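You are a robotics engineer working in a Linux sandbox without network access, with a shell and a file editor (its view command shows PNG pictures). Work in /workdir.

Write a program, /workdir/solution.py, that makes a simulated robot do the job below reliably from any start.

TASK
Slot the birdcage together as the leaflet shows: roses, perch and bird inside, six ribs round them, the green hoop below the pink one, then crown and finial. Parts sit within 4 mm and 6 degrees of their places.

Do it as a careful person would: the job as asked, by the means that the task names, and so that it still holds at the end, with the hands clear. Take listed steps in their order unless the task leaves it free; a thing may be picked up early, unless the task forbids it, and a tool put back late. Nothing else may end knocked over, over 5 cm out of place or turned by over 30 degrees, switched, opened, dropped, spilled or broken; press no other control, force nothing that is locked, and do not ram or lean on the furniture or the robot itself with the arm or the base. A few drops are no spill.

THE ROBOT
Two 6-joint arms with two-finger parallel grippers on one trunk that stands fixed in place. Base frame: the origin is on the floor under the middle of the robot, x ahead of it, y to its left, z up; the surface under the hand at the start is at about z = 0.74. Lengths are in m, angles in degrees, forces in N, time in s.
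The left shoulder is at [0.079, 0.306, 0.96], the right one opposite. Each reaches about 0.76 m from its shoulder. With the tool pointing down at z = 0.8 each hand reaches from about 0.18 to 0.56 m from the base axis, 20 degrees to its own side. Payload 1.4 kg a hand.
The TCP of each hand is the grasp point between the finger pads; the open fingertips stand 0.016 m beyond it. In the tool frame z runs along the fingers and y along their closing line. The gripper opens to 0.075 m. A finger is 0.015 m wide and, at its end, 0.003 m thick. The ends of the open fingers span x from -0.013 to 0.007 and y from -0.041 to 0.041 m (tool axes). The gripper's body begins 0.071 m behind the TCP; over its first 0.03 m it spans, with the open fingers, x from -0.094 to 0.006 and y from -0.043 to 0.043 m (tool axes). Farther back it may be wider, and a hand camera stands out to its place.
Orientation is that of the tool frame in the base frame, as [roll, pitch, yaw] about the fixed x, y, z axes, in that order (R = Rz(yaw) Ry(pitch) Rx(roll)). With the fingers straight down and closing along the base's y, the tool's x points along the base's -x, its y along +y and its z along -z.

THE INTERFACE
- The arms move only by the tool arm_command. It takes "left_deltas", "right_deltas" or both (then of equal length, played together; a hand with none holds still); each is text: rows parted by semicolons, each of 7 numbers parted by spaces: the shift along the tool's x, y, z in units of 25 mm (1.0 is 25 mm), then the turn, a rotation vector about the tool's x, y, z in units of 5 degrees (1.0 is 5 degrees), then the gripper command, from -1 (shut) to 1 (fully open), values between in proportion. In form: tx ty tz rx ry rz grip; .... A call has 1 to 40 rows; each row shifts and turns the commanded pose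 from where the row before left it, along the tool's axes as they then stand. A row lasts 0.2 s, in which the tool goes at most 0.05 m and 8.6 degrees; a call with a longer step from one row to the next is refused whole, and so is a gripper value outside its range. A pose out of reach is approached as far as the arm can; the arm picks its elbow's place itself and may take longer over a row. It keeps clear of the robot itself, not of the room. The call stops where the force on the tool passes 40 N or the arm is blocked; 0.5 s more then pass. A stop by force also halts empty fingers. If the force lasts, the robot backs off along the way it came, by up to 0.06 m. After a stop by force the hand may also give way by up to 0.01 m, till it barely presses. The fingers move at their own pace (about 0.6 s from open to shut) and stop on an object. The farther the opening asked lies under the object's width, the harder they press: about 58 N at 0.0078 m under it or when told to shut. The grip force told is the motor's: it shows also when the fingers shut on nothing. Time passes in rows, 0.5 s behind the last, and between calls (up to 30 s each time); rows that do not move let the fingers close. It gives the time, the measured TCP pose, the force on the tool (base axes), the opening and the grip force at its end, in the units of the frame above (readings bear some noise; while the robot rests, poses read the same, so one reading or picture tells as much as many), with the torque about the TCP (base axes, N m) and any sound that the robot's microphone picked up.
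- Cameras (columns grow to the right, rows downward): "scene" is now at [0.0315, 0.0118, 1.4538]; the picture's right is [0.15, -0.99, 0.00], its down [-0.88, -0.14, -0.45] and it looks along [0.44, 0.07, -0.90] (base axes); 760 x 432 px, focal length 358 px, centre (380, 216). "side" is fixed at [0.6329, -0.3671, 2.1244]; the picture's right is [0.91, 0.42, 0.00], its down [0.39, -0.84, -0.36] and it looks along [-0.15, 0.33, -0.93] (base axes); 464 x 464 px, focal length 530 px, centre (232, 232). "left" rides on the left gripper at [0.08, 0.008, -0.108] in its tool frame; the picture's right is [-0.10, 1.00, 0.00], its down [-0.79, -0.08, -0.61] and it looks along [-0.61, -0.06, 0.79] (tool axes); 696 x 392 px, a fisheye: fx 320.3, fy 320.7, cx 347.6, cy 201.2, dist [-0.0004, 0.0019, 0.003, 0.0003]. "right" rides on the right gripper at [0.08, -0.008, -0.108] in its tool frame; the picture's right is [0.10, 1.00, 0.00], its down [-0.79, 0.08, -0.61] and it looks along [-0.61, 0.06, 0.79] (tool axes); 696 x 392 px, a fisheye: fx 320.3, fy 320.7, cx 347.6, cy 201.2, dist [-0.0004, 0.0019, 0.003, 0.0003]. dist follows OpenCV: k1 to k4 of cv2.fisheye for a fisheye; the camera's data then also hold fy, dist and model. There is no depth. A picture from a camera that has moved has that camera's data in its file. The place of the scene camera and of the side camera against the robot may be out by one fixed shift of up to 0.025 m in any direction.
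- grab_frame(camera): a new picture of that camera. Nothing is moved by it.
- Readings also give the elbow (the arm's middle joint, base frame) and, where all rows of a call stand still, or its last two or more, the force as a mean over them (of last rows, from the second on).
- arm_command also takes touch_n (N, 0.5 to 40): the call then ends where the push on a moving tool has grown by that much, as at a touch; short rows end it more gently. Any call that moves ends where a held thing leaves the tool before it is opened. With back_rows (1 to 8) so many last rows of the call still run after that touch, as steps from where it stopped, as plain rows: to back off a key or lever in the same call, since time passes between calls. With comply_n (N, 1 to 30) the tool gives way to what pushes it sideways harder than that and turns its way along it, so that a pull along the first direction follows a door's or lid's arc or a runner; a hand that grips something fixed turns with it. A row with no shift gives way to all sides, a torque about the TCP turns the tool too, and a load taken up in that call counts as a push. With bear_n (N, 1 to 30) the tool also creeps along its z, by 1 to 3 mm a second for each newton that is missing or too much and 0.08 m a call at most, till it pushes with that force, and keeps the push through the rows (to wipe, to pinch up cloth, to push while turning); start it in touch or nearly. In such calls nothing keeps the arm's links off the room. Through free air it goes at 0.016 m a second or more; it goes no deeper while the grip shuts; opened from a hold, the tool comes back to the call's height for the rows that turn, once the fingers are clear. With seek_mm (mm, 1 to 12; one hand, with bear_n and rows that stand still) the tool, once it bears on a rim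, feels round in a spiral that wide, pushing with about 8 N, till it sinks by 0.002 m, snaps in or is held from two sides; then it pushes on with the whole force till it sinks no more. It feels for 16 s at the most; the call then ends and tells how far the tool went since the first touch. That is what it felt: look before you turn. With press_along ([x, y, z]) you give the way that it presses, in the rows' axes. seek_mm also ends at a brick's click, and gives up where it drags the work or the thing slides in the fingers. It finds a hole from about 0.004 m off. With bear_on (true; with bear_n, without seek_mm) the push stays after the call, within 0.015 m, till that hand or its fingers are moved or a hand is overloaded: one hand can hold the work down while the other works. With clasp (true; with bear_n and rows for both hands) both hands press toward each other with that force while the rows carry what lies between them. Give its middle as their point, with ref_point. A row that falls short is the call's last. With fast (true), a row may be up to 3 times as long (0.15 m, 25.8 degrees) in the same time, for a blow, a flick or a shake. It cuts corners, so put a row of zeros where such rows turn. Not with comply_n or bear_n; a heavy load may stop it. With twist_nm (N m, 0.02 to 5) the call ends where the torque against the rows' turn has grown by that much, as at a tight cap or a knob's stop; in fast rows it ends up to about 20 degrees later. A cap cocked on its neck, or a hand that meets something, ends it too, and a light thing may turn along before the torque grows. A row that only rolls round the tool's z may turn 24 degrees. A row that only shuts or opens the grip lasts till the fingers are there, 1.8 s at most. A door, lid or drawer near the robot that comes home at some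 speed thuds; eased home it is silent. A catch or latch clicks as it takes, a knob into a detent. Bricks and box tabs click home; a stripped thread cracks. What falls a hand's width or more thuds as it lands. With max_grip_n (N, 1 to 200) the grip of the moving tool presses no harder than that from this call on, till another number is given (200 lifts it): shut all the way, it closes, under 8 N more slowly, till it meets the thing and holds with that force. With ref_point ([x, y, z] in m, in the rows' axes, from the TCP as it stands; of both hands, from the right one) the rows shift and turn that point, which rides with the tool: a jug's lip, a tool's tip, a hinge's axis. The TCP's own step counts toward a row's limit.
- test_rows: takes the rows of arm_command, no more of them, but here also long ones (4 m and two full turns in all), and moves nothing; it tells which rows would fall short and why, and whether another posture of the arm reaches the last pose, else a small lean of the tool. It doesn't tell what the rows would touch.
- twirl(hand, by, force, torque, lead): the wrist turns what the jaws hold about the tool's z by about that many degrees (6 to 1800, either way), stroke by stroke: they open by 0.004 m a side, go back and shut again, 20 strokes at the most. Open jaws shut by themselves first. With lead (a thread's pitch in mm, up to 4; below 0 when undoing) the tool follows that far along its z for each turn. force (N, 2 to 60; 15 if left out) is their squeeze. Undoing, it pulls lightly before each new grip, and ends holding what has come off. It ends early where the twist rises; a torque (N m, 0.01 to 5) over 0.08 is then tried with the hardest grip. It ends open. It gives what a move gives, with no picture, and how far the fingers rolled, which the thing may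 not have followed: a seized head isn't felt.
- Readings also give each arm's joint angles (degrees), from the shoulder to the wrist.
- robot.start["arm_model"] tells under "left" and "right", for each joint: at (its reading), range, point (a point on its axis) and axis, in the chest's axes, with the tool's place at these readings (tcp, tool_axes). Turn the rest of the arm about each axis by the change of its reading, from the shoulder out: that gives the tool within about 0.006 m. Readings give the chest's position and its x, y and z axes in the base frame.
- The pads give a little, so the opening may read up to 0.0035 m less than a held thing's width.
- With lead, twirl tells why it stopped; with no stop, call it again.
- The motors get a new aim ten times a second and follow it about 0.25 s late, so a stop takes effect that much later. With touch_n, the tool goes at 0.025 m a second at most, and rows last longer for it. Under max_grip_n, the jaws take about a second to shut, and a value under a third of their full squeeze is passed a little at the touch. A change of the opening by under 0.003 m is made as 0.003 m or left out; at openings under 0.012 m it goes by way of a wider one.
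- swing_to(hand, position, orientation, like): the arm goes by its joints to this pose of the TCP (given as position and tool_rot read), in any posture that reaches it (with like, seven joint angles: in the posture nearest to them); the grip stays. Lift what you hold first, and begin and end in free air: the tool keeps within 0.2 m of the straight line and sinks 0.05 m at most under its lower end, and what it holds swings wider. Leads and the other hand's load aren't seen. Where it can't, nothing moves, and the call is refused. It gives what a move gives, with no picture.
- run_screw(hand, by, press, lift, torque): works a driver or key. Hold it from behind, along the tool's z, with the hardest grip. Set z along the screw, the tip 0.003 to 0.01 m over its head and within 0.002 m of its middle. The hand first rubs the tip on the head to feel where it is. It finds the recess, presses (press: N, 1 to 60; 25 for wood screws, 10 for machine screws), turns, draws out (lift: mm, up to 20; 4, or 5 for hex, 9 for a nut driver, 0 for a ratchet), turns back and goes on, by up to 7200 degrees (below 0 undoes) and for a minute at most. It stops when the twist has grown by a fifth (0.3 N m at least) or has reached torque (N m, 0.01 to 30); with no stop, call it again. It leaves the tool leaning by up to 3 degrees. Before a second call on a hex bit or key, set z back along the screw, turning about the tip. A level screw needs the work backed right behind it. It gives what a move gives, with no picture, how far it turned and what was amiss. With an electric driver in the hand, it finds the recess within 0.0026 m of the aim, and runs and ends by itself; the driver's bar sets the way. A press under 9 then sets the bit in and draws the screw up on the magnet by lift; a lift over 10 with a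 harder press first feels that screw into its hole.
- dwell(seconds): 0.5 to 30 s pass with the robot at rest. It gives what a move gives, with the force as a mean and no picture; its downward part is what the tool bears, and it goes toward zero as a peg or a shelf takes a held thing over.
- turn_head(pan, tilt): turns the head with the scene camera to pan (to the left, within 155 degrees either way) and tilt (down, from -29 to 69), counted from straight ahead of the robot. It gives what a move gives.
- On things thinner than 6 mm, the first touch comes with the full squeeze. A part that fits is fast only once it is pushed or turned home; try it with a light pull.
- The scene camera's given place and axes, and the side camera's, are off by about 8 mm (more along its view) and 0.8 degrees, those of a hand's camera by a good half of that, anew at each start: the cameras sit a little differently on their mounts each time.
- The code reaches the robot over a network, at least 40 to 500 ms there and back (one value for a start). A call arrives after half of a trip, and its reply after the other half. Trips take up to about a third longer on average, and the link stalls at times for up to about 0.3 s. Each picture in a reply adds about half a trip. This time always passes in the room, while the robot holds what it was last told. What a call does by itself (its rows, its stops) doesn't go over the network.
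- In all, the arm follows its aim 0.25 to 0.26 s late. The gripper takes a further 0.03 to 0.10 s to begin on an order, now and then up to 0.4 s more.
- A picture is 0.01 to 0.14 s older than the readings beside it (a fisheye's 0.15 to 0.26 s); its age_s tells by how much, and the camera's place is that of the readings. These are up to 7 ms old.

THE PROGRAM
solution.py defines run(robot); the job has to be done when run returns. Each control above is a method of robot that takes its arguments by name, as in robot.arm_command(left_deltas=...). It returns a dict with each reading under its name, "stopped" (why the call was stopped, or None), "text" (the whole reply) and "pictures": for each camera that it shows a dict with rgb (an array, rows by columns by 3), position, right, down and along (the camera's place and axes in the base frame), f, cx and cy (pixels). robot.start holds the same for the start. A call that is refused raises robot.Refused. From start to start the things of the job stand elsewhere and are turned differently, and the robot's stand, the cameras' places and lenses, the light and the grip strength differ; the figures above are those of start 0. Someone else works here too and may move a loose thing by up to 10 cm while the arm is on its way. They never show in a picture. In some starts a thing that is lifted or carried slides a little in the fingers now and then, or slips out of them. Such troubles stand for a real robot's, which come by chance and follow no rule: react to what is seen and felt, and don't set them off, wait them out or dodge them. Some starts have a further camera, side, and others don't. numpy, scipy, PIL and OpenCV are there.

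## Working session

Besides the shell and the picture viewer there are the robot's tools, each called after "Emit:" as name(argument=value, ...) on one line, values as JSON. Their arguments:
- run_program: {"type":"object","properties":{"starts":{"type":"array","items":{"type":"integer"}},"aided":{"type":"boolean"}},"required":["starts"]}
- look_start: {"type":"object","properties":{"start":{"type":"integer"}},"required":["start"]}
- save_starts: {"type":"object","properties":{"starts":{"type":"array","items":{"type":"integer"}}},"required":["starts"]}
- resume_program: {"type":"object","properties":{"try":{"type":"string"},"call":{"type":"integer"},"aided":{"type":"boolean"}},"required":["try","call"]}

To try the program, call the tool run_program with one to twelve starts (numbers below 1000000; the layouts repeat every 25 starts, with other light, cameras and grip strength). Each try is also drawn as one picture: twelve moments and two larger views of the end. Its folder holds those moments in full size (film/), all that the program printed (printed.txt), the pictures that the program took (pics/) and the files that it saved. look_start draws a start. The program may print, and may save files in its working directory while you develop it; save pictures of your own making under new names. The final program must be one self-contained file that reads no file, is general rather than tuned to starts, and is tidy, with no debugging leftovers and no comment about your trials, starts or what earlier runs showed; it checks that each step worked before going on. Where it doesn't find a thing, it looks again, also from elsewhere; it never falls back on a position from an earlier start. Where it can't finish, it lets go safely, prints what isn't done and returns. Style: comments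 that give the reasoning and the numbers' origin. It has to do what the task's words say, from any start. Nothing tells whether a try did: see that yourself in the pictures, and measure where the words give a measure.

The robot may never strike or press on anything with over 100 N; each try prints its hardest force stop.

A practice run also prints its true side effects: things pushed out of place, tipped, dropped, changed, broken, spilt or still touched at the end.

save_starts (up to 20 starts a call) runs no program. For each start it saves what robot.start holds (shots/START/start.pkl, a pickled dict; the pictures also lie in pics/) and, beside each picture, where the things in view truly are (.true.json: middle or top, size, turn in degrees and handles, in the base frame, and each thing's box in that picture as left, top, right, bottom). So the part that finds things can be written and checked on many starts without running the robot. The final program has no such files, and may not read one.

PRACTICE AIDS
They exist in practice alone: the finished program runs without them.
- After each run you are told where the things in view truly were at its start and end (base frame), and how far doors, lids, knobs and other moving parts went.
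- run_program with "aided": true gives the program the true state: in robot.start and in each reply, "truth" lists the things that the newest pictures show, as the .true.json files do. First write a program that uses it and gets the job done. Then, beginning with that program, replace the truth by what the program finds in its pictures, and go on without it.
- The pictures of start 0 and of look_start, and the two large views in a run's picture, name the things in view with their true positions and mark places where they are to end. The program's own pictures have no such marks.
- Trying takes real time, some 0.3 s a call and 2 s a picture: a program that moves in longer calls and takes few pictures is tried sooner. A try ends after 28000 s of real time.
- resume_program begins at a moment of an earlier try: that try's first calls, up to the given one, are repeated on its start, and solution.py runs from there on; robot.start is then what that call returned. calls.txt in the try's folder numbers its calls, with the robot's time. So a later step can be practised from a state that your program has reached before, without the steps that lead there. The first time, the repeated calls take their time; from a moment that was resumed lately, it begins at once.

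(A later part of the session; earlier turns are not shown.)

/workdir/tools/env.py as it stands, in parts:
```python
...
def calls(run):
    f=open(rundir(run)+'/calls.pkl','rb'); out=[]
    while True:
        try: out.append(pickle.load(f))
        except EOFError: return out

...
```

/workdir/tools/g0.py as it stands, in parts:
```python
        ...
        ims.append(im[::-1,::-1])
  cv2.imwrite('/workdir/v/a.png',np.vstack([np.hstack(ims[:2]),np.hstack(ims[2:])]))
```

Emit:
run_program(starts=[77,78,104,82,83,85,88,114,90,91,72,74], aided=false)

```text
start 77: the program ran to its end; ended at 811 s after 499 calls; force stops 0; side effects: none; picture: runs/024_start77/film.png
truly, at the start (base frame, m): small pink rose middle [0.309, 0.199, 0.762], turned 151.0 degrees; small pink rose middle [0.226, 0.013, 0.762], turned 175.0 degrees; small pink rose middle [0.224, 0.137, 0.762], turned 0.0 degrees; gilt perch middle [0.304, 0.106, 0.755], turned 10.0 degrees; blue wooden bird middle [0.233, -0.208, 0.757], turned 96.0 degrees; white cage rib middle [0.436, 0.295, 0.839], turned -180.0 degrees; white cage rib middle [0.436, 0.249, 0.839], turned -180.0 degrees; white cage rib middle [0.436, 0.203, 0.839], turned -180.0 degrees; white cage rib middle [0.436, 0.157, 0.839], turned -180.0 degrees; white cage rib middle [0.436, 0.111, 0.839], turned -180.0 degrees; white cage rib middle [0.436, 0.065, 0.839], turned -180.0 degrees; green hoop middle [0.445, -0.267, 0.757], turned -90.0 degrees; pink hoop middle [0.445, -0.446, 0.757], turned -90.0 degrees; gilt crown middle [0.211, -0.326, 0.755], turned -160.0 degrees; white finial middle [0.231, -0.063, 0.766], turned 87.0 degrees; teal craft board middle [0.4, -0.08, 0.753], turned -90.0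 degrees
truly, at the end (base frame, m): small pink rose middle [0.454, -0.052, 0.778], turned -163.0 degrees; small pink rose middle [0.411, -0.078, 0.778], turned -64.0 degrees; small pink rose middle [0.454, -0.102, 0.778], turned -90.0 degrees; gilt perch middle [0.44, -0.077, 0.79], turned 46.0 degrees; blue wooden bird middle [0.439, -0.078, 0.834], turned -68.0 degrees; white cage rib middle [0.475, -0.056, 0.844], turned 31.0 degrees; white cage rib middle [0.438, -0.036, 0.844], turned 91.0 degrees; white cage rib middle [0.403, -0.057, 0.844], turned 151.0 degrees; white cage rib middle [0.404, -0.098, 0.844], turned -149.0 degrees; white cage rib middle [0.44, -0.118, 0.844], turned -89.0 degrees; white cage rib middle [0.475, -0.097, 0.844], turned -28.0 degrees; green hoop middle [0.44, -0.077, 0.809], turned -89.0 degrees; pink hoop middle [0.44, -0.077, 0.862], turned -89.0 degrees; gilt crown middle [0.441, -0.078, 0.936], turned -15.0 degrees; white finial middle [0.441, -0.078, 0.959], turned 149.0 degrees; birdcage floor middle [0.439, -0.077, 0.758], turned -89.0 degrees
The birdcage is together.

start 78: the program ran to its end; ended at 509 s after 248 calls; force stops 0; side effects: none; picture: runs/024_start78/film.png
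truly, at the start (base frame, m): small pink rose middle [0.311, 0.127, 0.756], turned 103.0 degrees; small pink rose middle [0.316, -0.12, 0.756], turned 129.0 degrees; small pink rose middle [0.337, 0.224, 0.762], turned -9.0 degrees; gilt perch middle [0.33, 0.016, 0.755], turned 29.0 degrees; blue wooden bird middle [0.415, 0.136, 0.757], turned -144.0 degrees; white cage rib middle [0.536, 0.295, 0.839], turned -180.0 degrees; white cage rib middle [0.536, 0.249, 0.839], turned -180.0 degrees; white cage rib middle [0.536, 0.203, 0.839], turned -180.0 degrees; white cage rib middle [0.536, 0.157, 0.839], turned -180.0 degrees; white cage rib middle [0.536, 0.111, 0.839], turned -180.0 degrees; white cage rib middle [0.536, 0.065, 0.839], turned -180.0 degrees; green hoop middle [0.545, -0.267, 0.757], turned -90.0 degrees; pink hoop middle [0.545, -0.446, 0.757], turned -90.0 degrees; gilt crown middle [0.328, -0.328, 0.756], turned -51.0 degrees; white finial middle [0.31, -0.232, 0.76], turned -180.0 degrees; teal craft board middle [0.5, -0.08, 0.753], turned -90.0 degrees
truly, at the end (base frame, m): small pink rose middle [0.506, -0.08, 0.778], turned 92.0 degrees; small pink rose middle [0.55, -0.105, 0.778], turned 39.0 degrees; small pink rose middle [0.55, -0.054, 0.778], turned -23.0 degrees; gilt perch middle [0.535, -0.08, 0.79], turned -2.0 degrees; blue wooden bird middle [0.69, -0.033, 0.751], turned 111.0 degrees; white cage rib middle [0.536, 0.295, 0.839], turned -180.0 degrees; white cage rib middle [0.536, 0.249, 0.839], turned -180.0 degrees; white cage rib middle [0.536, 0.203, 0.839], turned -180.0 degrees; white cage rib middle [0.536, 0.157, 0.839], turned -180.0 degrees; white cage rib middle [0.537, 0.111, 0.839], turned -180.0 degrees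; white cage rib middle [0.537, 0.065, 0.839], turned -180.0 degrees; green hoop middle [0.545, -0.267, 0.757], turned -90.0 degrees; pink hoop middle [0.545, -0.446, 0.757], turned -90.0 degrees; gilt crown middle [0.328, -0.328, 0.756], turned -51.0 degrees; white finial middle [0.31, -0.232, 0.76], turned -180.0 degrees
Trying again, as the right hand was stopped on its way: stopped in row 4 (right hand): the held thing left the tool; the commanded pose is now the measured one
Not in place: bird, rib, rib, rib, rib, rib, rib, green hoop, pink hoop, crown, finial

start 104: the program ran to its end; ended at 1768 s after 708 calls; force stops 0; side effects: none; picture: runs/024_start104/film.png
truly, at the start (base frame, m): small pink rose middle [0.311, 0.209, 0.756], turned -24.0 degrees; small pink rose middle [0.427, 0.138, 0.762], turned 95.0 degrees; small pink rose middle [0.306, -0.158, 0.756], turned 118.0 degrees; gilt perch middle [0.355, 0.206, 0.755], turned -32.0 degrees; blue wooden bird middle [0.37, -0.09, 0.771], turned -70.0 degrees; white cage rib middle [0.536, 0.345, 0.839], turned -180.0 degrees; white cage rib middle [0.536, 0.299, 0.839], turned -180.0 degrees; white cage rib middle [0.536, 0.253, 0.839], turned -180.0 degrees; white cage rib middle [0.536, 0.207, 0.839], turned -180.0 degrees; white cage rib middle [0.536, 0.161, 0.839], turned -180.0 degrees; white cage rib middle [0.536, 0.115, 0.839], turned -180.0 degrees; green hoop middle [0.545, -0.217, 0.757], turned -90.0 degrees; pink hoop middle [0.545, -0.396, 0.757], turned -90.0 degrees; gilt crown middle [0.325, 0.032, 0.756], turned 51.0 degrees; white finial middle [0.391, -0.338, 0.766], turned 177.0 degrees
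truly, at the end (base frame, m): small pink rose middle [0.543, -0.015, 0.778], turned 50.0 degrees; small pink rose middle [0.519, -0.059, 0.778], turned 51.0 degrees; small pink rose middle [0.493, -0.016, 0.778], turned -73.0 degrees; gilt perch middle [0.522, -0.029, 0.792], turned 110.0 degrees; blue wooden bird middle [0.533, -0.028, 0.835], turned 22.0 degrees; white cage rib middle [0.499, -0.066, 0.844], turned -118.0 degrees; white cage rib middle [0.444, 0.094, 0.772], turned 0.0 degrees; white cage rib middle [0.477, -0.031, 0.844], turned -178.0 degrees; white cage rib middle [0.54, -0.065, 0.844], turned -59.0 degrees; white cage rib middle [0.56, -0.029, 0.844], turned 1.0 degrees; white cage rib middle [0.497, 0.005, 0.844], turned 122.0 degrees; green hoop middle [0.545, -0.217, 0.757], turned -90.0 degrees; pink hoop middle [0.545, -0.396, 0.757], turned -90.0 degrees; gilt crown middle [0.325, 0.032, 0.756], turned 51.0 degrees; white finial middle [0.391, -0.338, 0.766], turned 177.0 degrees
Trying again, as the rose is no longer where it was
Trying again, as the fingers have no room at the rose
Trying again, as the rose doesn't go into its place
Trying again, as the rib meets something over its place
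Trying again, as the rib doesn't go into its place
Trying again, as the rib doesn't go into its place
The rib is out of its place again.
The rib is out of its place again.
The rib is out of its place again.
The rib is out of its place again.
The rib is out of its place again.
Trying again, as the rib is not to be seen in its place
The rose is out of its place again.
The rose is out of its place again.
The bird is out of its place again.
Trying again, as the rose is no longer where it was
The rose is out of its place again.
The perch is out of its place again.
Trying again, as neither hand can get at the rose
Trying again, as the rose is no longer where it was
Trying again, as the rose is no longer where it was
Trying again, as the rose is no longer where it was
Trying again, as the rose is no longer where it was
Trying again, as the rose is no longer where it was
Trying again, as the rose is no longer where it was
Trying again, as the rose is no longer where it was
Trying again, as the rose is no longer where it was
Trying again, as the rose is no longer where it was
Not in place: rose, rose, rose, perch, bird, rib, rib, rib, rib, rib, rib, green hoop, pink hoop, crown, finial

start 82: the program ran to its end; ended at 1186 s after 543 calls; force stops 0; side effects: none; picture: runs/024_start82/film.png
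truly, at the start (base frame, m): small pink rose middle [0.271, 0.216, 0.762], turned 178.0 degrees; small pink rose middle [0.205, -0.059, 0.749], turned -29.0 degrees; small pink rose middle [0.321, 0.025, 0.762], turned 82.0 degrees; gilt perch middle [0.228, 0.05, 0.755], turned 178.0 degrees; blue wooden bird middle [0.326, -0.382, 0.757], turned 156.0 degrees; white cage rib middle [0.437, 0.245, 0.839], turned 180.0 degrees; white cage rib middle [0.437, 0.199, 0.839], turned 180.0 degrees; white cage rib middle [0.437, 0.153, 0.839], turned 180.0 degrees; white cage rib middle [0.437, 0.107, 0.839], turned 180.0 degrees; white cage rib middle [0.437, 0.061, 0.839], turned 180.0 degrees; white cage rib middle [0.437, 0.015, 0.839], turned 180.0 degrees; green hoop middle [0.445, -0.317, 0.757], turned -90.0 degrees; pink hoop middle [0.445, -0.496, 0.757], turned -90.0 degrees; gilt crown middle [0.229, -0.267, 0.756], turned 40.0 degrees; white finial middle [0.23, -0.127, 0.766], turned -168.0 degrees; teal craft board middle [0.4, -0.13, 0.753], turned -90.0 degrees
truly, at the end (base frame, m): small pink rose middle [0.45, -0.104, 0.779], turned 178.0 degrees; small pink rose middle [0.406, -0.13, 0.778], turned 151.0 degrees; small pink rose middle [0.449, -0.155, 0.778], turned 111.0 degrees; gilt perch middle [0.434, -0.133, 0.791], turned 51.0 degrees; blue wooden bird middle [0.431, -0.145, 0.835], turned -49.0 degrees; white cage rib middle [0.452, -0.085, 0.782], turned 138.0 degrees; white cage rib middle [0.399, -0.109, 0.844], turned 150.0 degrees; white cage rib middle [0.399, -0.151, 0.844], turned -150.0 degrees; white cage rib middle [0.436, -0.171, 0.844], turned -91.0 degrees; white cage rib middle [0.471, -0.15, 0.844], turned -30.0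 degrees; white cage rib middle [0.471, -0.109, 0.844], turned 30.0 degrees; green hoop middle [0.445, -0.317, 0.757], turned -90.0 degrees; pink hoop middle [0.445, -0.496, 0.757], turned -90.0 degrees; gilt crown middle [0.229, -0.267, 0.756], turned 40.0 degrees; white finial middle [0.23, -0.127, 0.766], turned -168.0 degrees; birdcage floor middle [0.435, -0.13, 0.758], turned -90.0 degrees
Trying again, as the perch is no longer where it was
Trying again, as the fingers shut to 14 mm on the bird
Trying again, as the left hand was stopped on its way: stopped in row 15 (left hand): the held thing left the tool; the commanded pose is now the measured one
Not in place: bird, rib, green hoop, pink hoop, crown, finial

start 83: the program ran to its end; ended at 1417 s after 845 calls; force stops 0; side effects: none; picture: runs/024_start83/film.png
truly, at the start (base frame, m): small pink rose middle [0.402, 0.125, 0.762], turned 24.0 degrees; small pink rose middle [0.256, 0.18, 0.756], turned -161.0 degrees; small pink rose middle [0.339, 0.185, 0.762], turned 25.0 degrees; gilt perch middle [0.274, 0.094, 0.755], turned 2.0 degrees; blue wooden bird middle [0.273, -0.071, 0.758], turned 177.0 degrees; white cage rib middle [0.487, 0.295, 0.839], turned 180.0 degrees; white cage rib middle [0.487, 0.249, 0.839], turned 180.0 degrees; white cage rib middle [0.487, 0.203, 0.839], turned 180.0 degrees; white cage rib middle [0.487, 0.157, 0.839], turned 180.0 degrees; white cage rib middle [0.487, 0.111, 0.839], turned 180.0 degrees; white cage rib middle [0.487, 0.065, 0.839], turned 180.0 degrees; green hoop middle [0.495, -0.267, 0.757], turned -90.0 degrees; pink hoop middle [0.495, -0.446, 0.757], turned -90.0 degrees; gilt crown middle [0.276, -0.292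, 0.756], turned -34.0 degrees; white finial middle [0.272, 0.056, 0.766], turned -177.0 degrees; teal craft board middle [0.45, -0.08, 0.753], turned -90.0 degrees
truly, at the end (base frame, m): small pink rose middle [0.422, -0.096, 0.778], turned 137.0 degrees; small pink rose middle [0.443, -0.142, 0.778], turned -123.0 degrees; small pink rose middle [0.473, -0.102, 0.778], turned 154.0 degrees; gilt perch middle [0.446, -0.113, 0.79], turned 141.0 degrees; blue wooden bird middle [0.446, -0.113, 0.834], turned 14.0 degrees; white cage rib middle [0.47, -0.08, 0.844], turned 54.0 degrees; white cage rib middle [0.405, -0.108, 0.844], turned 174.0 degrees; white cage rib middle [0.42, -0.146, 0.844], turned -127.0 degrees; white cage rib middle [0.461, -0.153, 0.844], turned -67.0 degrees; white cage rib middle [0.487, -0.118, 0.844], turned -7.0 degrees; white cage rib middle [0.429, -0.076, 0.844], turned 114.0 degrees; green hoop middle [0.445, -0.113, 0.809], turned -66.0 degrees; pink hoop middle [0.446, -0.113, 0.862], turned -67.0 degrees; gilt crown middle [0.446, -0.113, 0.936], turned 33.0 degrees; white finial middle [0.446, -0.113, 0.959], turned -53.0 degrees; birdcage floor middle [0.446, -0.114, 0.758], turned -7.0 degrees
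Trying again, as the rib meets something over its place
Trying again, as the rib doesn't come to stand over its place
The rib is out of its place again.
Trying again, as the rib is no longer where it was
Trying again, as the rib is no longer where it was
Trying again, as the rib is no longer where it was
Trying again, as the finial sits 7 mm and 2 degrees off its place
Not in place: rose, rose, rose, bird

start 85: the program ran to its end; ended at 1051 s after 551 calls; force stops 0; side effects: none; picture: runs/024_start85/film.png
truly, at the start (base frame, m): small pink rose middle [0.262, 0.138, 0.756], turned 105.0 degrees; small pink rose middle [0.278, 0.062, 0.762], turned 115.0 degrees; small pink rose middle [0.359, 0.166, 0.762], turned 33.0 degrees; gilt perch middle [0.286, 0.228, 0.755], turned -162.0 degrees; blue wooden bird middle [0.364, 0.099, 0.757], turned -97.0 degrees; white cage rib middle [0.487, 0.295, 0.839], turned 180.0 degrees; white cage rib middle [0.487, 0.249, 0.839], turned 180.0 degrees; white cage rib middle [0.487, 0.203, 0.839], turned 180.0 degrees; white cage rib middle [0.487, 0.157, 0.839], turned 180.0 degrees; white cage rib middle [0.487, 0.111, 0.839], turned 180.0 degrees; white cage rib middle [0.487, 0.065, 0.839], turned 180.0 degrees; green hoop middle [0.495, -0.267, 0.757], turned -90.0 degrees; pink hoop middle [0.495, -0.446, 0.757], turned -90.0 degrees; gilt crown middle [0.339, -0.286, 0.756], turned 59.0 degrees; white finial middle [0.25, -0.129, 0.748], turned 56.0 degrees; teal craft board middle [0.45, -0.08, 0.753], turned -90.0 degrees
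truly, at the end (base frame, m): small pink rose middle [0.503, -0.106, 0.778], turned 60.0 degrees; small pink rose middle [0.46, -0.081, 0.778], turned -19.0 degrees; small pink rose middle [0.503, -0.055, 0.778], turned 63.0 degrees; gilt perch middle [0.489, -0.081, 0.79], turned 75.0 degrees; blue wooden bird middle [0.488, -0.081, 0.834], turned -70.0 degrees; white cage rib middle [0.489, -0.039, 0.844], turned 90.0 degrees; white cage rib middle [0.453, -0.06, 0.844], turned 150.0 degrees; white cage rib middle [0.453, -0.102, 0.844], turned -150.0 degrees; white cage rib middle [0.489, -0.122, 0.844], turned -90.0 degrees; white cage rib middle [0.524, -0.102, 0.844], turned -30.0 degrees; white cage rib middle [0.525, -0.06, 0.844], turned 29.0 degrees; green hoop middle [0.489, -0.08, 0.809], turned -90.0 degrees; pink hoop middle [0.489, -0.08, 0.862], turned -90.0 degrees; gilt crown middle [0.489, -0.081, 0.936], turned 15.0 degrees; white finial middle [0.489, -0.08, 0.959], turned -126.0 degrees; birdcage floor middle [0.489, -0.081, 0.758], turned -90.0 degrees
The birdcage is together.

start 88: the program ran to its end; ended at 943 s after 544 calls; force stops 0; side effects: none; picture: runs/024_start88/film.png
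truly, at the start (base frame, m): small pink rose middle [0.423, 0.005, 0.762], turned -2.0 degrees; small pink rose middle [0.347, 0.186, 0.762], turned 98.0 degrees; small pink rose middle [0.295, 0.182, 0.762], turned -130.0 degrees; gilt perch middle [0.262, -0.048, 0.751], turned 87.0 degrees; blue wooden bird middle [0.316, 0.133, 0.757], turned 132.0 degrees; white cage rib middle [0.487, 0.245, 0.839], turned 180.0 degrees; white cage rib middle [0.487, 0.199, 0.839], turned 180.0 degrees; white cage rib middle [0.487, 0.153, 0.839], turned 180.0 degrees; white cage rib middle [0.487, 0.107, 0.839], turned 180.0 degrees; white cage rib middle [0.487, 0.061, 0.839], turned 180.0 degrees; white cage rib middle [0.487, 0.015, 0.839], turned 180.0 degrees; green hoop middle [0.495, -0.317, 0.757], turned -90.0 degrees; pink hoop middle [0.495, -0.496, 0.757], turned -90.0 degrees; gilt crown middle [0.284, -0.401, 0.756], turned -31.0 degrees; white finial middle [0.287, -0.115, 0.766], turned -4.0 degrees; birdcage floor middle [0.485, -0.13, 0.758], turned -90.0 degrees
truly, at the end (base frame, m): small pink rose middle [0.5, -0.105, 0.778], turned 14.0 degrees; small pink rose middle [0.5, -0.155, 0.778], turned 67.0 degrees; small pink rose middle [0.457, -0.13, 0.778], turned -145.0 degrees; gilt perch middle [0.486, -0.13, 0.79], turned 135.0 degrees; blue wooden bird middle [0.486, -0.13, 0.834], turned -69.0 degrees; white cage rib middle [0.485, -0.088, 0.844], turned 90.0 degrees; white cage rib middle [0.449, -0.109, 0.844], turned 150.0 degrees; white cage rib middle [0.449, -0.151, 0.844], turned -150.0 degrees; white cage rib middle [0.485, -0.171, 0.844], turned -90.0 degrees; white cage rib middle [0.521, -0.151, 0.844], turned -29.0 degrees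; white cage rib middle [0.52, -0.108, 0.844], turned 30.0 degrees; green hoop middle [0.485, -0.129, 0.809], turned -90.0 degrees; pink hoop middle [0.485, -0.129, 0.862], turned -90.0 degrees; gilt crown middle [0.486, -0.131, 0.936], turned 28.0 degrees; white finial middle [0.486, -0.131, 0.959], turned 70.0 degrees; birdcage floor middle [0.485, -0.13, 0.758], turned -90.0 degrees
Trying again, as the right hand was stopped on its way: stopped in row 8 (right hand): the held thing left the tool; the commanded pose is now the measured one
The birdcage is together.

start 114: the program ran to its end; ended at 938 s after 486 calls; force stops 0; side effects: none; picture: runs/024_start114/film.png
truly, at the start (base frame, m): small pink rose middle [0.262, 0.174, 0.762], turned 155.0 degrees; small pink rose middle [0.374, 0.045, 0.762], turned -170.0 degrees; small pink rose middle [0.227, -0.072, 0.762], turned -89.0 degrees; gilt perch middle [0.21, -0.003, 0.751], turned 79.0 degrees; blue wooden bird middle [0.238, -0.196, 0.756], turned -10.0 degrees; white cage rib middle [0.436, 0.245, 0.839], turned -180.0 degrees; white cage rib middle [0.436, 0.199, 0.839], turned -180.0 degrees; white cage rib middle [0.436, 0.153, 0.839], turned -180.0 degrees; white cage rib middle [0.436, 0.107, 0.839], turned -180.0 degrees; white cage rib middle [0.436, 0.061, 0.839], turned -180.0 degrees; white cage rib middle [0.436, 0.015, 0.839], turned -180.0 degrees; green hoop middle [0.445, -0.317, 0.757], turned -90.0 degrees; pink hoop middle [0.445, -0.496, 0.757], turned -90.0 degrees; gilt crown middle [0.217, -0.343, 0.756], turned 159.0 degrees; white finial middle [0.297, -0.287, 0.766], turned 29.0 degrees; teal craft board middle [0.4, -0.13, 0.753],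 turned -90.0 degrees
truly, at the end (base frame, m): small pink rose middle [0.45, -0.105, 0.778], turned 72.0 degrees; small pink rose middle [0.45, -0.155, 0.778], turned 159.0 degrees; small pink rose middle [0.406, -0.13, 0.778], turned 15.0 degrees; gilt perch middle [0.435, -0.13, 0.79], turned 119.0 degrees; blue wooden bird middle [0.435, -0.13, 0.834], turned -71.0 degrees; white cage rib middle [0.435, -0.089, 0.844], turned 90.0 degrees; white cage rib middle [0.399, -0.109, 0.844], turned 150.0 degrees; white cage rib middle [0.399, -0.151, 0.844], turned -149.0 degrees; white cage rib middle [0.436, -0.171, 0.844], turned -90.0 degrees; white cage rib middle [0.471, -0.151, 0.844], turned -30.0 degrees; white cage rib middle [0.471, -0.109, 0.844], turned 30.0 degrees; green hoop middle [0.435, -0.13, 0.809], turned -90.0 degrees; pink hoop middle [0.436, -0.129, 0.862], turned -90.0 degrees; gilt crown middle [0.437, -0.129, 0.936], turned 132.0 degrees; white finial middle [0.436, -0.129, 0.959], turned 29.0 degrees; birdcage floor middle [0.435, -0.13, 0.758], turned -90.0 degrees
The birdcage is together.

start 90: the program ran to its end; ended at 966 s after 586 calls; force stops 0; side effects: none; picture: runs/024_start90/film.png
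truly, at the start (base frame, m): small pink rose middle [0.31, -0.222, 0.756], turned 158.0 degrees; small pink rose middle [0.338, 0.02, 0.762], turned 163.0 degrees; small pink rose middle [0.353, 0.158, 0.762], turned -123.0 degrees; gilt perch middle [0.331, -0.152, 0.755], turned 155.0 degrees; blue wooden bird middle [0.299, -0.041, 0.751], turned 17.0 degrees; white cage rib middle [0.537, 0.295, 0.839], turned 180.0 degrees; white cage rib middle [0.537, 0.249, 0.839], turned 180.0 degrees; white cage rib middle [0.537, 0.203, 0.839], turned 180.0 degrees; white cage rib middle [0.537, 0.157, 0.839], turned 180.0 degrees; white cage rib middle [0.537, 0.111, 0.839], turned 180.0 degrees; white cage rib middle [0.537, 0.065, 0.839], turned 180.0 degrees; green hoop middle [0.545, -0.267, 0.757], turned -90.0 degrees; pink hoop middle [0.545, -0.446, 0.757], turned -90.0 degrees; gilt crown middle [0.322, -0.312, 0.756], turned 58.0 degrees; white finial middle [0.405, -0.37, 0.766], turned 113.0 degrees; teal craft board middle [0.5, -0.08, 0.753], turned -90.0 degrees
truly, at the end (base frame, m): small pink rose middle [0.509, -0.078, 0.778], turned -143.0 degrees; small pink rose middle [0.552, -0.103, 0.778], turned -152.0 degrees; small pink rose middle [0.552, -0.053, 0.778], turned -107.0 degrees; gilt perch middle [0.538, -0.078, 0.79], turned 103.0 degrees; blue wooden bird middle [0.538, -0.078, 0.834], turned -71.0 degrees; white cage rib middle [0.574, -0.057, 0.844], turned 30.0 degrees; white cage rib middle [0.538, -0.037, 0.844], turned 90.0 degrees; white cage rib middle [0.502, -0.057, 0.844], turned 150.0 degrees; white cage rib middle [0.502, -0.099, 0.844], turned -150.0 degrees; white cage rib middle [0.539, -0.12, 0.844], turned -90.0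 degrees; white cage rib middle [0.574, -0.099, 0.844], turned -30.0 degrees; green hoop middle [0.537, -0.078, 0.809], turned 90.0 degrees; pink hoop middle [0.538, -0.078, 0.862], turned -90.0 degrees; gilt crown middle [0.539, -0.078, 0.936], turned 164.0 degrees; white finial middle [0.538, -0.078, 0.959], turned 144.0 degrees
Trying again, as the rib is no longer where it was
Trying again, as the rib is no longer where it was
Trying again, as the rib is no longer where it was
Trying again, as the right hand was stopped on its way: stopped in row 5 (right hand): the held thing left the tool; the commanded pose is now the measured one
The birdcage is together.

start 91: the program ran to its end; ended at 830 s after 490 calls; force stops 0; side effects: none; picture: runs/024_start91/film.png
truly, at the start (base frame, m): small pink rose middle [0.211, -0.063, 0.756], turned -56.0 degrees; small pink rose middle [0.225, 0.118, 0.762], turned -90.0 degrees; small pink rose middle [0.232, -0.124, 0.762], turned -156.0 degrees; gilt perch middle [0.269, 0.268, 0.755], turned -8.0 degrees; blue wooden bird middle [0.192, -0.23, 0.751], turned -17.0 degrees; white cage rib middle [0.437, 0.345, 0.839], turned 180.0 degrees; white cage rib middle [0.437, 0.299, 0.839], turned 180.0 degrees; white cage rib middle [0.437, 0.253, 0.839], turned 180.0 degrees; white cage rib middle [0.437, 0.207, 0.839], turned 180.0 degrees; white cage rib middle [0.437, 0.161, 0.839], turned 180.0 degrees; white cage rib middle [0.437, 0.115, 0.839], turned 180.0 degrees; green hoop middle [0.445, -0.217, 0.757], turned -90.0 degrees; pink hoop middle [0.445, -0.396, 0.757], turned -90.0 degrees; gilt crown middle [0.236, -0.28, 0.756], turned -137.0 degrees; white finial middle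 [0.254, -0.2, 0.754], turned 12.0 degrees; birdcage floor middle [0.435, -0.03, 0.758], turned -90.0 degrees
truly, at the end (base frame, m): small pink rose middle [0.407, -0.03, 0.778], turned 80.0 degrees; small pink rose middle [0.45, -0.005, 0.778], turned 135.0 degrees; small pink rose middle [0.45, -0.055, 0.778], turned 8.0 degrees; gilt perch middle [0.436, -0.03, 0.79], turned 37.0 degrees; blue wooden bird middle [0.436, -0.029, 0.834], turned -69.0 degrees; white cage rib middle [0.399, -0.009, 0.844], turned 150.0 degrees; white cage rib middle [0.436, 0.012, 0.844], turned 90.0 degrees; white cage rib middle [0.399, -0.05, 0.844], turned -150.0 degrees; white cage rib middle [0.436, -0.071, 0.844], turned -90.0 degrees; white cage rib middle [0.471, -0.051, 0.844], turned -29.0 degrees; white cage rib middle [0.471, -0.009, 0.844], turned 30.0 degrees; green hoop middle [0.436, -0.029, 0.809], turned -90.0 degrees; pink hoop middle [0.436, -0.03, 0.862], turned -90.0 degrees; gilt crown middle [0.437, -0.03, 0.936], turned -76.0 degrees; white finial middle [0.436, -0.03, 0.959], turned 105.0 degrees
Trying again, as the right hand met something on its way in to the bird
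The birdcage is together.

start 72: the program ran to its end; ended at 850 s after 504 calls; force stops 0; side effects: none; picture: runs/024_start72/film.png
truly, at the start (base frame, m): small pink rose middle [0.212, 0.01, 0.756], turned 9.0 degrees; small pink rose middle [0.325, 0.066, 0.762], turned -129.0 degrees; small pink rose middle [0.238, 0.168, 0.762], turned -32.0 degrees; gilt perch middle [0.312, -0.267, 0.754], turned -171.0 degrees; blue wooden bird middle [0.24, -0.275, 0.756], turned 146.0 degrees; white cage rib middle [0.437, 0.245, 0.839], turned 180.0 degrees; white cage rib middle [0.437, 0.199, 0.839], turned 180.0 degrees; white cage rib middle [0.437, 0.153, 0.839], turned 180.0 degrees; white cage rib middle [0.437, 0.107, 0.839], turned 180.0 degrees; white cage rib middle [0.437, 0.061, 0.839], turned 180.0 degrees; white cage rib middle [0.437, 0.015, 0.839], turned 180.0 degrees; green hoop middle [0.445, -0.317, 0.757], turned -90.0 degrees; pink hoop middle [0.445, -0.496, 0.757], turned -90.0 degrees; gilt crown middle [0.302, -0.45, 0.756], turned -160.0 degrees; white finial middle [0.311, -0.311, 0.766], turned -79.0 degrees; birdcage floor middle [0.435, -0.13, 0.758], turned -90.0 degrees
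truly, at the end (base frame, m): small pink rose middle [0.406, -0.13, 0.778], turned 130.0 degrees; small pink rose middle [0.45, -0.105, 0.778], turned -114.0 degrees; small pink rose middle [0.45, -0.155, 0.778], turned 178.0 degrees; gilt perch middle [0.435, -0.13, 0.79], turned 134.0 degrees; blue wooden bird middle [0.435, -0.13, 0.834], turned -70.0 degrees; white cage rib middle [0.436, -0.088, 0.844], turned 90.0 degrees; white cage rib middle [0.399, -0.109, 0.844], turned 150.0 degrees; white cage rib middle [0.399, -0.151, 0.844], turned -150.0 degrees; white cage rib middle [0.436, -0.171, 0.844], turned -90.0 degrees; white cage rib middle [0.471, -0.151, 0.844], turned -30.0 degrees; white cage rib middle [0.471, -0.109, 0.844], turned 30.0 degrees; green hoop middle [0.435, -0.13, 0.809], turned -90.0 degrees; pink hoop middle [0.436, -0.129, 0.862], turned -90.0 degrees; gilt crown middle [0.436, -0.131, 0.936], turned -26.0 degrees; white finial middle [0.436, -0.131, 0.959], turned 26.0 degrees; birdcage floor middle [0.435, -0.13, 0.758], turned -90.0 degrees
Trying again, as the bird has turned too far in the fingers
The birdcage is together.

start 74: the program ran to its end; ended at 1339 s after 573 calls; force stops 0; side effects: none; picture: runs/024_start74/film.png
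truly, at the start (base frame, m): small pink rose middle [0.346, 0.018, 0.762], turned 25.0 degrees; small pink rose middle [0.458, 0.078, 0.762], turned -115.0 degrees; small pink rose middle [0.33, -0.076, 0.762], turned -3.0 degrees; gilt perch middle [0.306, -0.212, 0.751], turned 54.0 degrees; blue wooden bird middle [0.312, -0.123, 0.751], turned -114.0 degrees; white cage rib middle [0.536, 0.295, 0.839], turned -180.0 degrees; white cage rib middle [0.536, 0.249, 0.839], turned -180.0 degrees; white cage rib middle [0.536, 0.203, 0.839], turned -180.0 degrees; white cage rib middle [0.536, 0.157, 0.839], turned -180.0 degrees; white cage rib middle [0.536, 0.111, 0.839], turned -180.0 degrees; white cage rib middle [0.536, 0.065, 0.839], turned -180.0 degrees; green hoop middle [0.545, -0.267, 0.757], turned -90.0 degrees; pink hoop middle [0.545, -0.446, 0.757], turned -90.0 degrees; gilt crown middle [0.384, -0.307, 0.756], turned -95.0 degrees; white finial middle [0.343, -0.369, 0.766], turned 162.0 degrees; teal craft board middle [0.5, -0.08, 0.753], turned -90.0 degrees
truly, at the end (base frame, m): small pink rose middle [0.552, -0.13, 0.778], turned 39.0 degrees; small pink rose middle [0.575, -0.086, 0.778], turned -24.0 degrees; small pink rose middle [0.602, -0.129, 0.778], turned -16.0 degrees; gilt perch middle [0.577, -0.115, 0.79], turned 178.0 degrees; blue wooden bird middle [0.577, -0.115, 0.834], turned -38.0 degrees; white cage rib middle [0.596, -0.079, 0.844], turned 62.0 degrees; white cage rib middle [0.45, -0.008, 0.748], turned 6.0 degrees; white cage rib middle [0.555, -0.08, 0.844], turned 122.0 degrees; white cage rib middle [0.535, -0.117, 0.844], turned -178.0 degrees; white cage rib middle [0.557, -0.152, 0.844], turned -118.0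 degrees; white cage rib middle [0.598, -0.15, 0.844], turned -58.0 degrees; green hoop middle [0.545, -0.279, 0.757], turned -88.0 degrees; pink hoop middle [0.545, -0.446, 0.757], turned -90.0 degrees; gilt crown middle [0.384, -0.307, 0.756], turned -95.0 degrees; white finial middle [0.343, -0.369, 0.766], turned 162.0 degrees
Trying again, as the rib meets something over its place
Trying again, as the rib has turned too far in the fingers
The rib is out of its place again.
The rib is out of its place again.
The rib is out of its place again.
The rib is out of its place again.
The rib is out of its place again.
Trying again, as the fingers shut to 0 mm on the rib
The rose is out of its place again.
The rose is out of its place again.
Trying again, as neither hand can get at the rose
The bird is out of its place again.
Trying again, as neither hand can get at the rose
Trying again, as neither hand can get at the rose
The rose is out of its place again.
Trying again, as there is no clear way for the right hand
Trying again, as there is no clear way for the right hand
Trying again, as there is no clear way for the right hand
Trying again, as there is no clear way for the right hand
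Trying again, as there is no clear way for the right hand
Trying again, as there is no clear way for the right hand
Trying again, as there is no clear way for the right hand
Trying again, as there is no clear way for the right hand
Trying again, as there is no clear way for the right hand
Trying again, as there is no clear way for the right hand
Trying again, as there is no clear way for the right hand
Trying again, as there is no clear way for the right hand
Trying again, as there is no clear way for the right hand
Trying again, as there is no clear way for the right hand
Trying again, as there is no clear way for the right hand
Trying again, as there is no clear way for the right hand
Trying again, as there is no clear way for the right hand
Trying again, as there is no clear way for the right hand
Trying again, as there is no clear way for the right hand
Trying again, as there is no clear way for the right hand
Trying again, as there is no clear way for the right hand
Trying again, as there is no clear way for the right hand
Trying again, as there is no clear way for the right hand
Trying again, as there is no clear way for the right hand
Trying again, as there is no clear way for the right hand
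Trying again, as there is no clear way for the right hand
Not in place: rose, rose, rose, bird, rib, rib, rib, rib, rib, rib, green hoop, pink hoop, crown, finial
```

```bash
cd /workdir; du -sh .; ls runs/024_start83; ls runs/024_start83/pics | head -5; ls runs/024_start83/pics | wc -l; head -c 1500 runs/024_start83/calls.txt; cat runs/024_start83/pics/$(ls runs/024_start83/pics | grep json | sed -n 20p)
```

```text
1.9G	.
calls.txt
film
film.png
pics
printed.txt
solution.py
000_left.json
000_left.png
000_right.json
000_right.png
000_scene.json
718
1 4.9 s arm_command
2 7.5 s arm_command
3 7.5 s grab_frame
4 8.2 s grab_frame
5 8.8 s grab_frame
6 23.1 s arm_command
7 23.2 s grab_frame
8 25.7 s arm_command
9 27.9 s arm_command
10 28.6 s arm_command
11 29.4 s arm_command
12 31.9 s arm_command
13 33.1 s arm_command
14 34.5 s arm_command
15 34.5 s grab_frame
16 38.7 s arm_command
17 43.8 s arm_command
18 43.9 s grab_frame
19 44.3 s grab_frame
20 46.3 s arm_command
21 47.1 s arm_command
22 47.8 s arm_command
23 47.9 s grab_frame
24 48.1 s grab_frame
25 51.6 s arm_command
26 52.6 s arm_command
27 52.6 s grab_frame
28 52.9 s grab_frame
29 54.3 s arm_command
30 54.4 s grab_frame
31 54.6 s grab_frame
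32 56.2 s arm_command
33 57.5 s arm_command
34 57.6 s grab_frame
35 58.2 s grab_frame
36 63.0 s arm_command
37 66.0 s arm_command
38 66.1 s grab_frame
39 67.3 s arm_command
40 69.5 s arm_command
41 70.3 s arm_command
42 71.0 s arm_command
43 73.0 s arm_command
44 74.3 s arm_command
45 75.6 s arm_command
46 75.7 s grab_frame
47 80.7 s arm_command
48 85.7 s arm_command
49 85.8 s grab_frame
50 86.2 s grab_frame
51 88.3 s arm_command
52 89.0 s arm_command
53 89.8 s arm_command
54 89.9 s grab_frame
55 90.1 s grab_frame
56 91.3 s arm_command
57 92.1 s arm_command
58 92.9 s arm_command
59 92.9 s grab_frame
60 93.1 s grab_frame
61 94.4 s arm_command
62 95.2 s arm_command
63 95.9 s arm_command
64 96.0 s grab_frame
65 96.2 s grab_frame
66 99.7 s arm_command
67 104.2 s arm_command
68 105.2 s arm_command
69 105.2 s grab_frame
70 105.5 s grab_fra{"position": [0.2196, 0.072, 0.8416], "right": [-0.7586, 0.6516, 0.0023], "down": [0.1094, 0.1239, 0.9862], "along": [0.6423, 0.7484, -0.1653], "f": 320.3, "cx": 347.6, "cy": 201.2, "fy": 320.7, "dist": [-0.0004, 0.0019, 0.003, 0.0003], "model": "fisheye", "age_s": 0.212}
```

View /workdir/runs/024_start83/film.png

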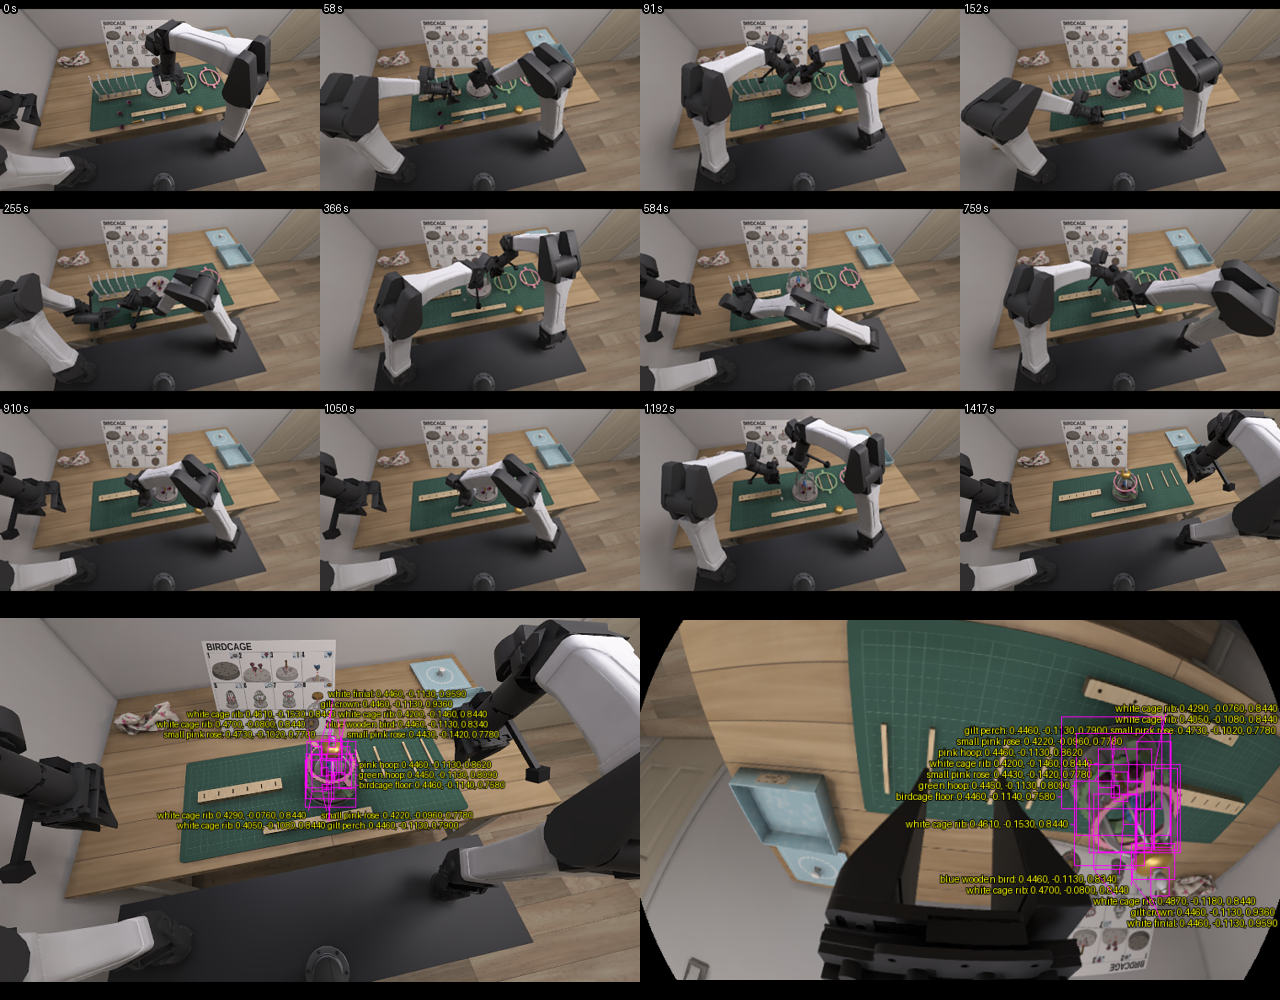

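```bash
cd /workdir; cat > tools/pm.py <<'E'
# montage of a pure run's pictures: pm.py START n n n-m ... [cols]
import sys,glob,cv2,json,numpy as np
d=sorted(glob.glob('/workdir/runs/*_start'+sys.argv[1]))[-1]; ns=[]
for a in sys.argv[2:]:
    if a[0]=='c': continue
    ns+=range(int(a.split('-')[0]),int(a.split('-')[-1])+1)
cols=int(([a[1:] for a in sys.argv[2:] if a[0]=='c'] or [4])[0]); W=min(1600//cols,696); ims=[]
grabs=[l.split() for l in open(d+'/calls.txt') if 'grab' in l]
for n in ns:
    for f in glob.glob(d+'/pics/%03d_*.png'%n):
        im=cv2.imread(f); im=np.uint8(255*(im/255.)**.8)
        if 'scene' not in f: im=im[::-1,::-1]
        im=cv2.resize(np.ascontiguousarray(im),(W,W*392//696),interpolation=cv2.INTER_AREA); g=grabs[n-1] if 0<n<=len(grabs) else ('','')
        cv2.putText(im,f'{n} {f.split("_")[-1][0]} #{g[0]} {g[1]}s',(4,14),0,.5,(0,255,255),2); ims.append(im)
while len(ims)%cols: ims.append(0*ims[0])
cv2.imwrite('/workdir/v/a.png',np.vstack([np.hstack(ims[i:i+cols]) for i in range(0,len(ims),cols)]))
E
ls runs/024_start83/pics/*.png | sed -n '1,8p;$p'; grep -c grab runs/024_start83/calls.txt; grep grab runs/024_start83/calls.txt | awk '{print NR":"$2}' | awk -F: '$2>540 && $2<960' | tr '\n' ' '
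```

```text
runs/024_start83/pics/000_left.png
runs/024_start83/pics/000_right.png
runs/024_start83/pics/000_scene.png
runs/024_start83/pics/000_side.png
runs/024_start83/pics/004_left.png
runs/024_start83/pics/005_right.png
runs/024_start83/pics/006_scene.png
runs/024_start83/pics/009_right.png
runs/024_start83/pics/901_right.png
355
131:553.8 132:554.0 133:557.7 134:557.9 135:559.6 136:559.8 137:566.5 138:566.7 139:570.2 140:570.4 141:584.4 142:589.8 143:599.2 144:599.5 145:603.7 146:603.9 147:607.3 148:607.5 149:613.8 150:614.0 151:617.3 152:617.6 153:623.5 154:629.6 155:643.8 156:644.6 157:649.4 158:649.7 159:657.0 160:657.2 161:661.3 162:661.5 163:666.3 164:673.5 165:682.2 166:682.9 167:689.5 168:689.8 169:696.3 170:696.5 171:700.3 172:711.1 173:711.4 174:717.2 175:717.5 176:722.0 177:722.3 178:727.2 179:727.8 180:731.0 181:731.3 182:735.5 183:735.7 184:739.8 185:740.1 186:744.0 187:744.4 188:749.7 189:750.0 190:755.0 191:755.3 192:759.0 193:759.2 194:761.6 195:761.8 196:765.2 197:765.6 198:768.5 199:768.7 200:771.1 201:771.3 202:775.9 203:776.1 204:780.2 205:780.4 206:784.4 207:784.6 208:788.6 209:788.8 210:798.3 211:798.5 212:802.5 213:811.8 214:812.1 215:818.7 216:819.0 217:822.8 218:823.0 219:825.6 220:825.8 221:829.9 222:830.2 223:833.4 224:833.6 225:839.1 226:839.3 227:844.1 228:844.4 229:848.5 230:848.7 231:851.0 232:852.9 233:861.5 234:862.0 235:862.5 236:887.8 237:890.7 238:910.1 239:926.6 240:926.9 241:927.1 242:937.5 243:941.0 244:959.3 
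```

```bash
cd /workdir; cat > tools/pm.py <<'E'
# montage of a pure run's pictures by order: pm.py START n n n-m ... [cCOLS] [l|r]
import sys,glob,cv2,json,numpy as np
d=sorted(glob.glob('/workdir/runs/*_start'+sys.argv[1]))[-1]; ns=[]
for a in sys.argv[2:]:
    if a[0].isdigit(): ns+=range(int(a.split('-')[0]),int(a.split('-')[-1])+1)
only=[a for a in sys.argv[2:] if a in 'lr']
cols=int(([a[1:] for a in sys.argv[2:] if a[0]=='c'] or [4])[0]); W=min(1600//cols,696); ims=[]
grabs=[l.split() for l in open(d+'/calls.txt') if 'grab' in l]
files=sorted((f for f in glob.glob(d+'/pics/*.png') if '/000_' not in f),key=lambda f:int(f.split('/')[-1].split('_')[0]))
for n in ns:
    if n>len(files): break
    f=files[n-1]; cam=f.split("_")[-1][0]
    if only and cam not in only: continue
    im=cv2.imread(f); im=np.uint8(255*(im/255.)**.8)
    if 'scene' not in f: im=im[::-1,::-1]
    im=cv2.resize(np.ascontiguousarray(im),(W,W*392//696),interpolation=cv2.INTER_AREA); g=grabs[n-1]
    cv2.putText(im,f'{n} {cam} #{g[0]} {g[1]}s',(4,14),0,.5,(0,255,255),2); ims.append(im)
while len(ims)%cols: ims.append(0*ims[0])
cv2.imwrite('/workdir/v/a.png',np.vstack([np.hstack(ims[i:i+cols]) for i in range(0,len(ims),cols)]))
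E
python tools/pm.py 83 153-180 c4
```

```text
(no output)
```

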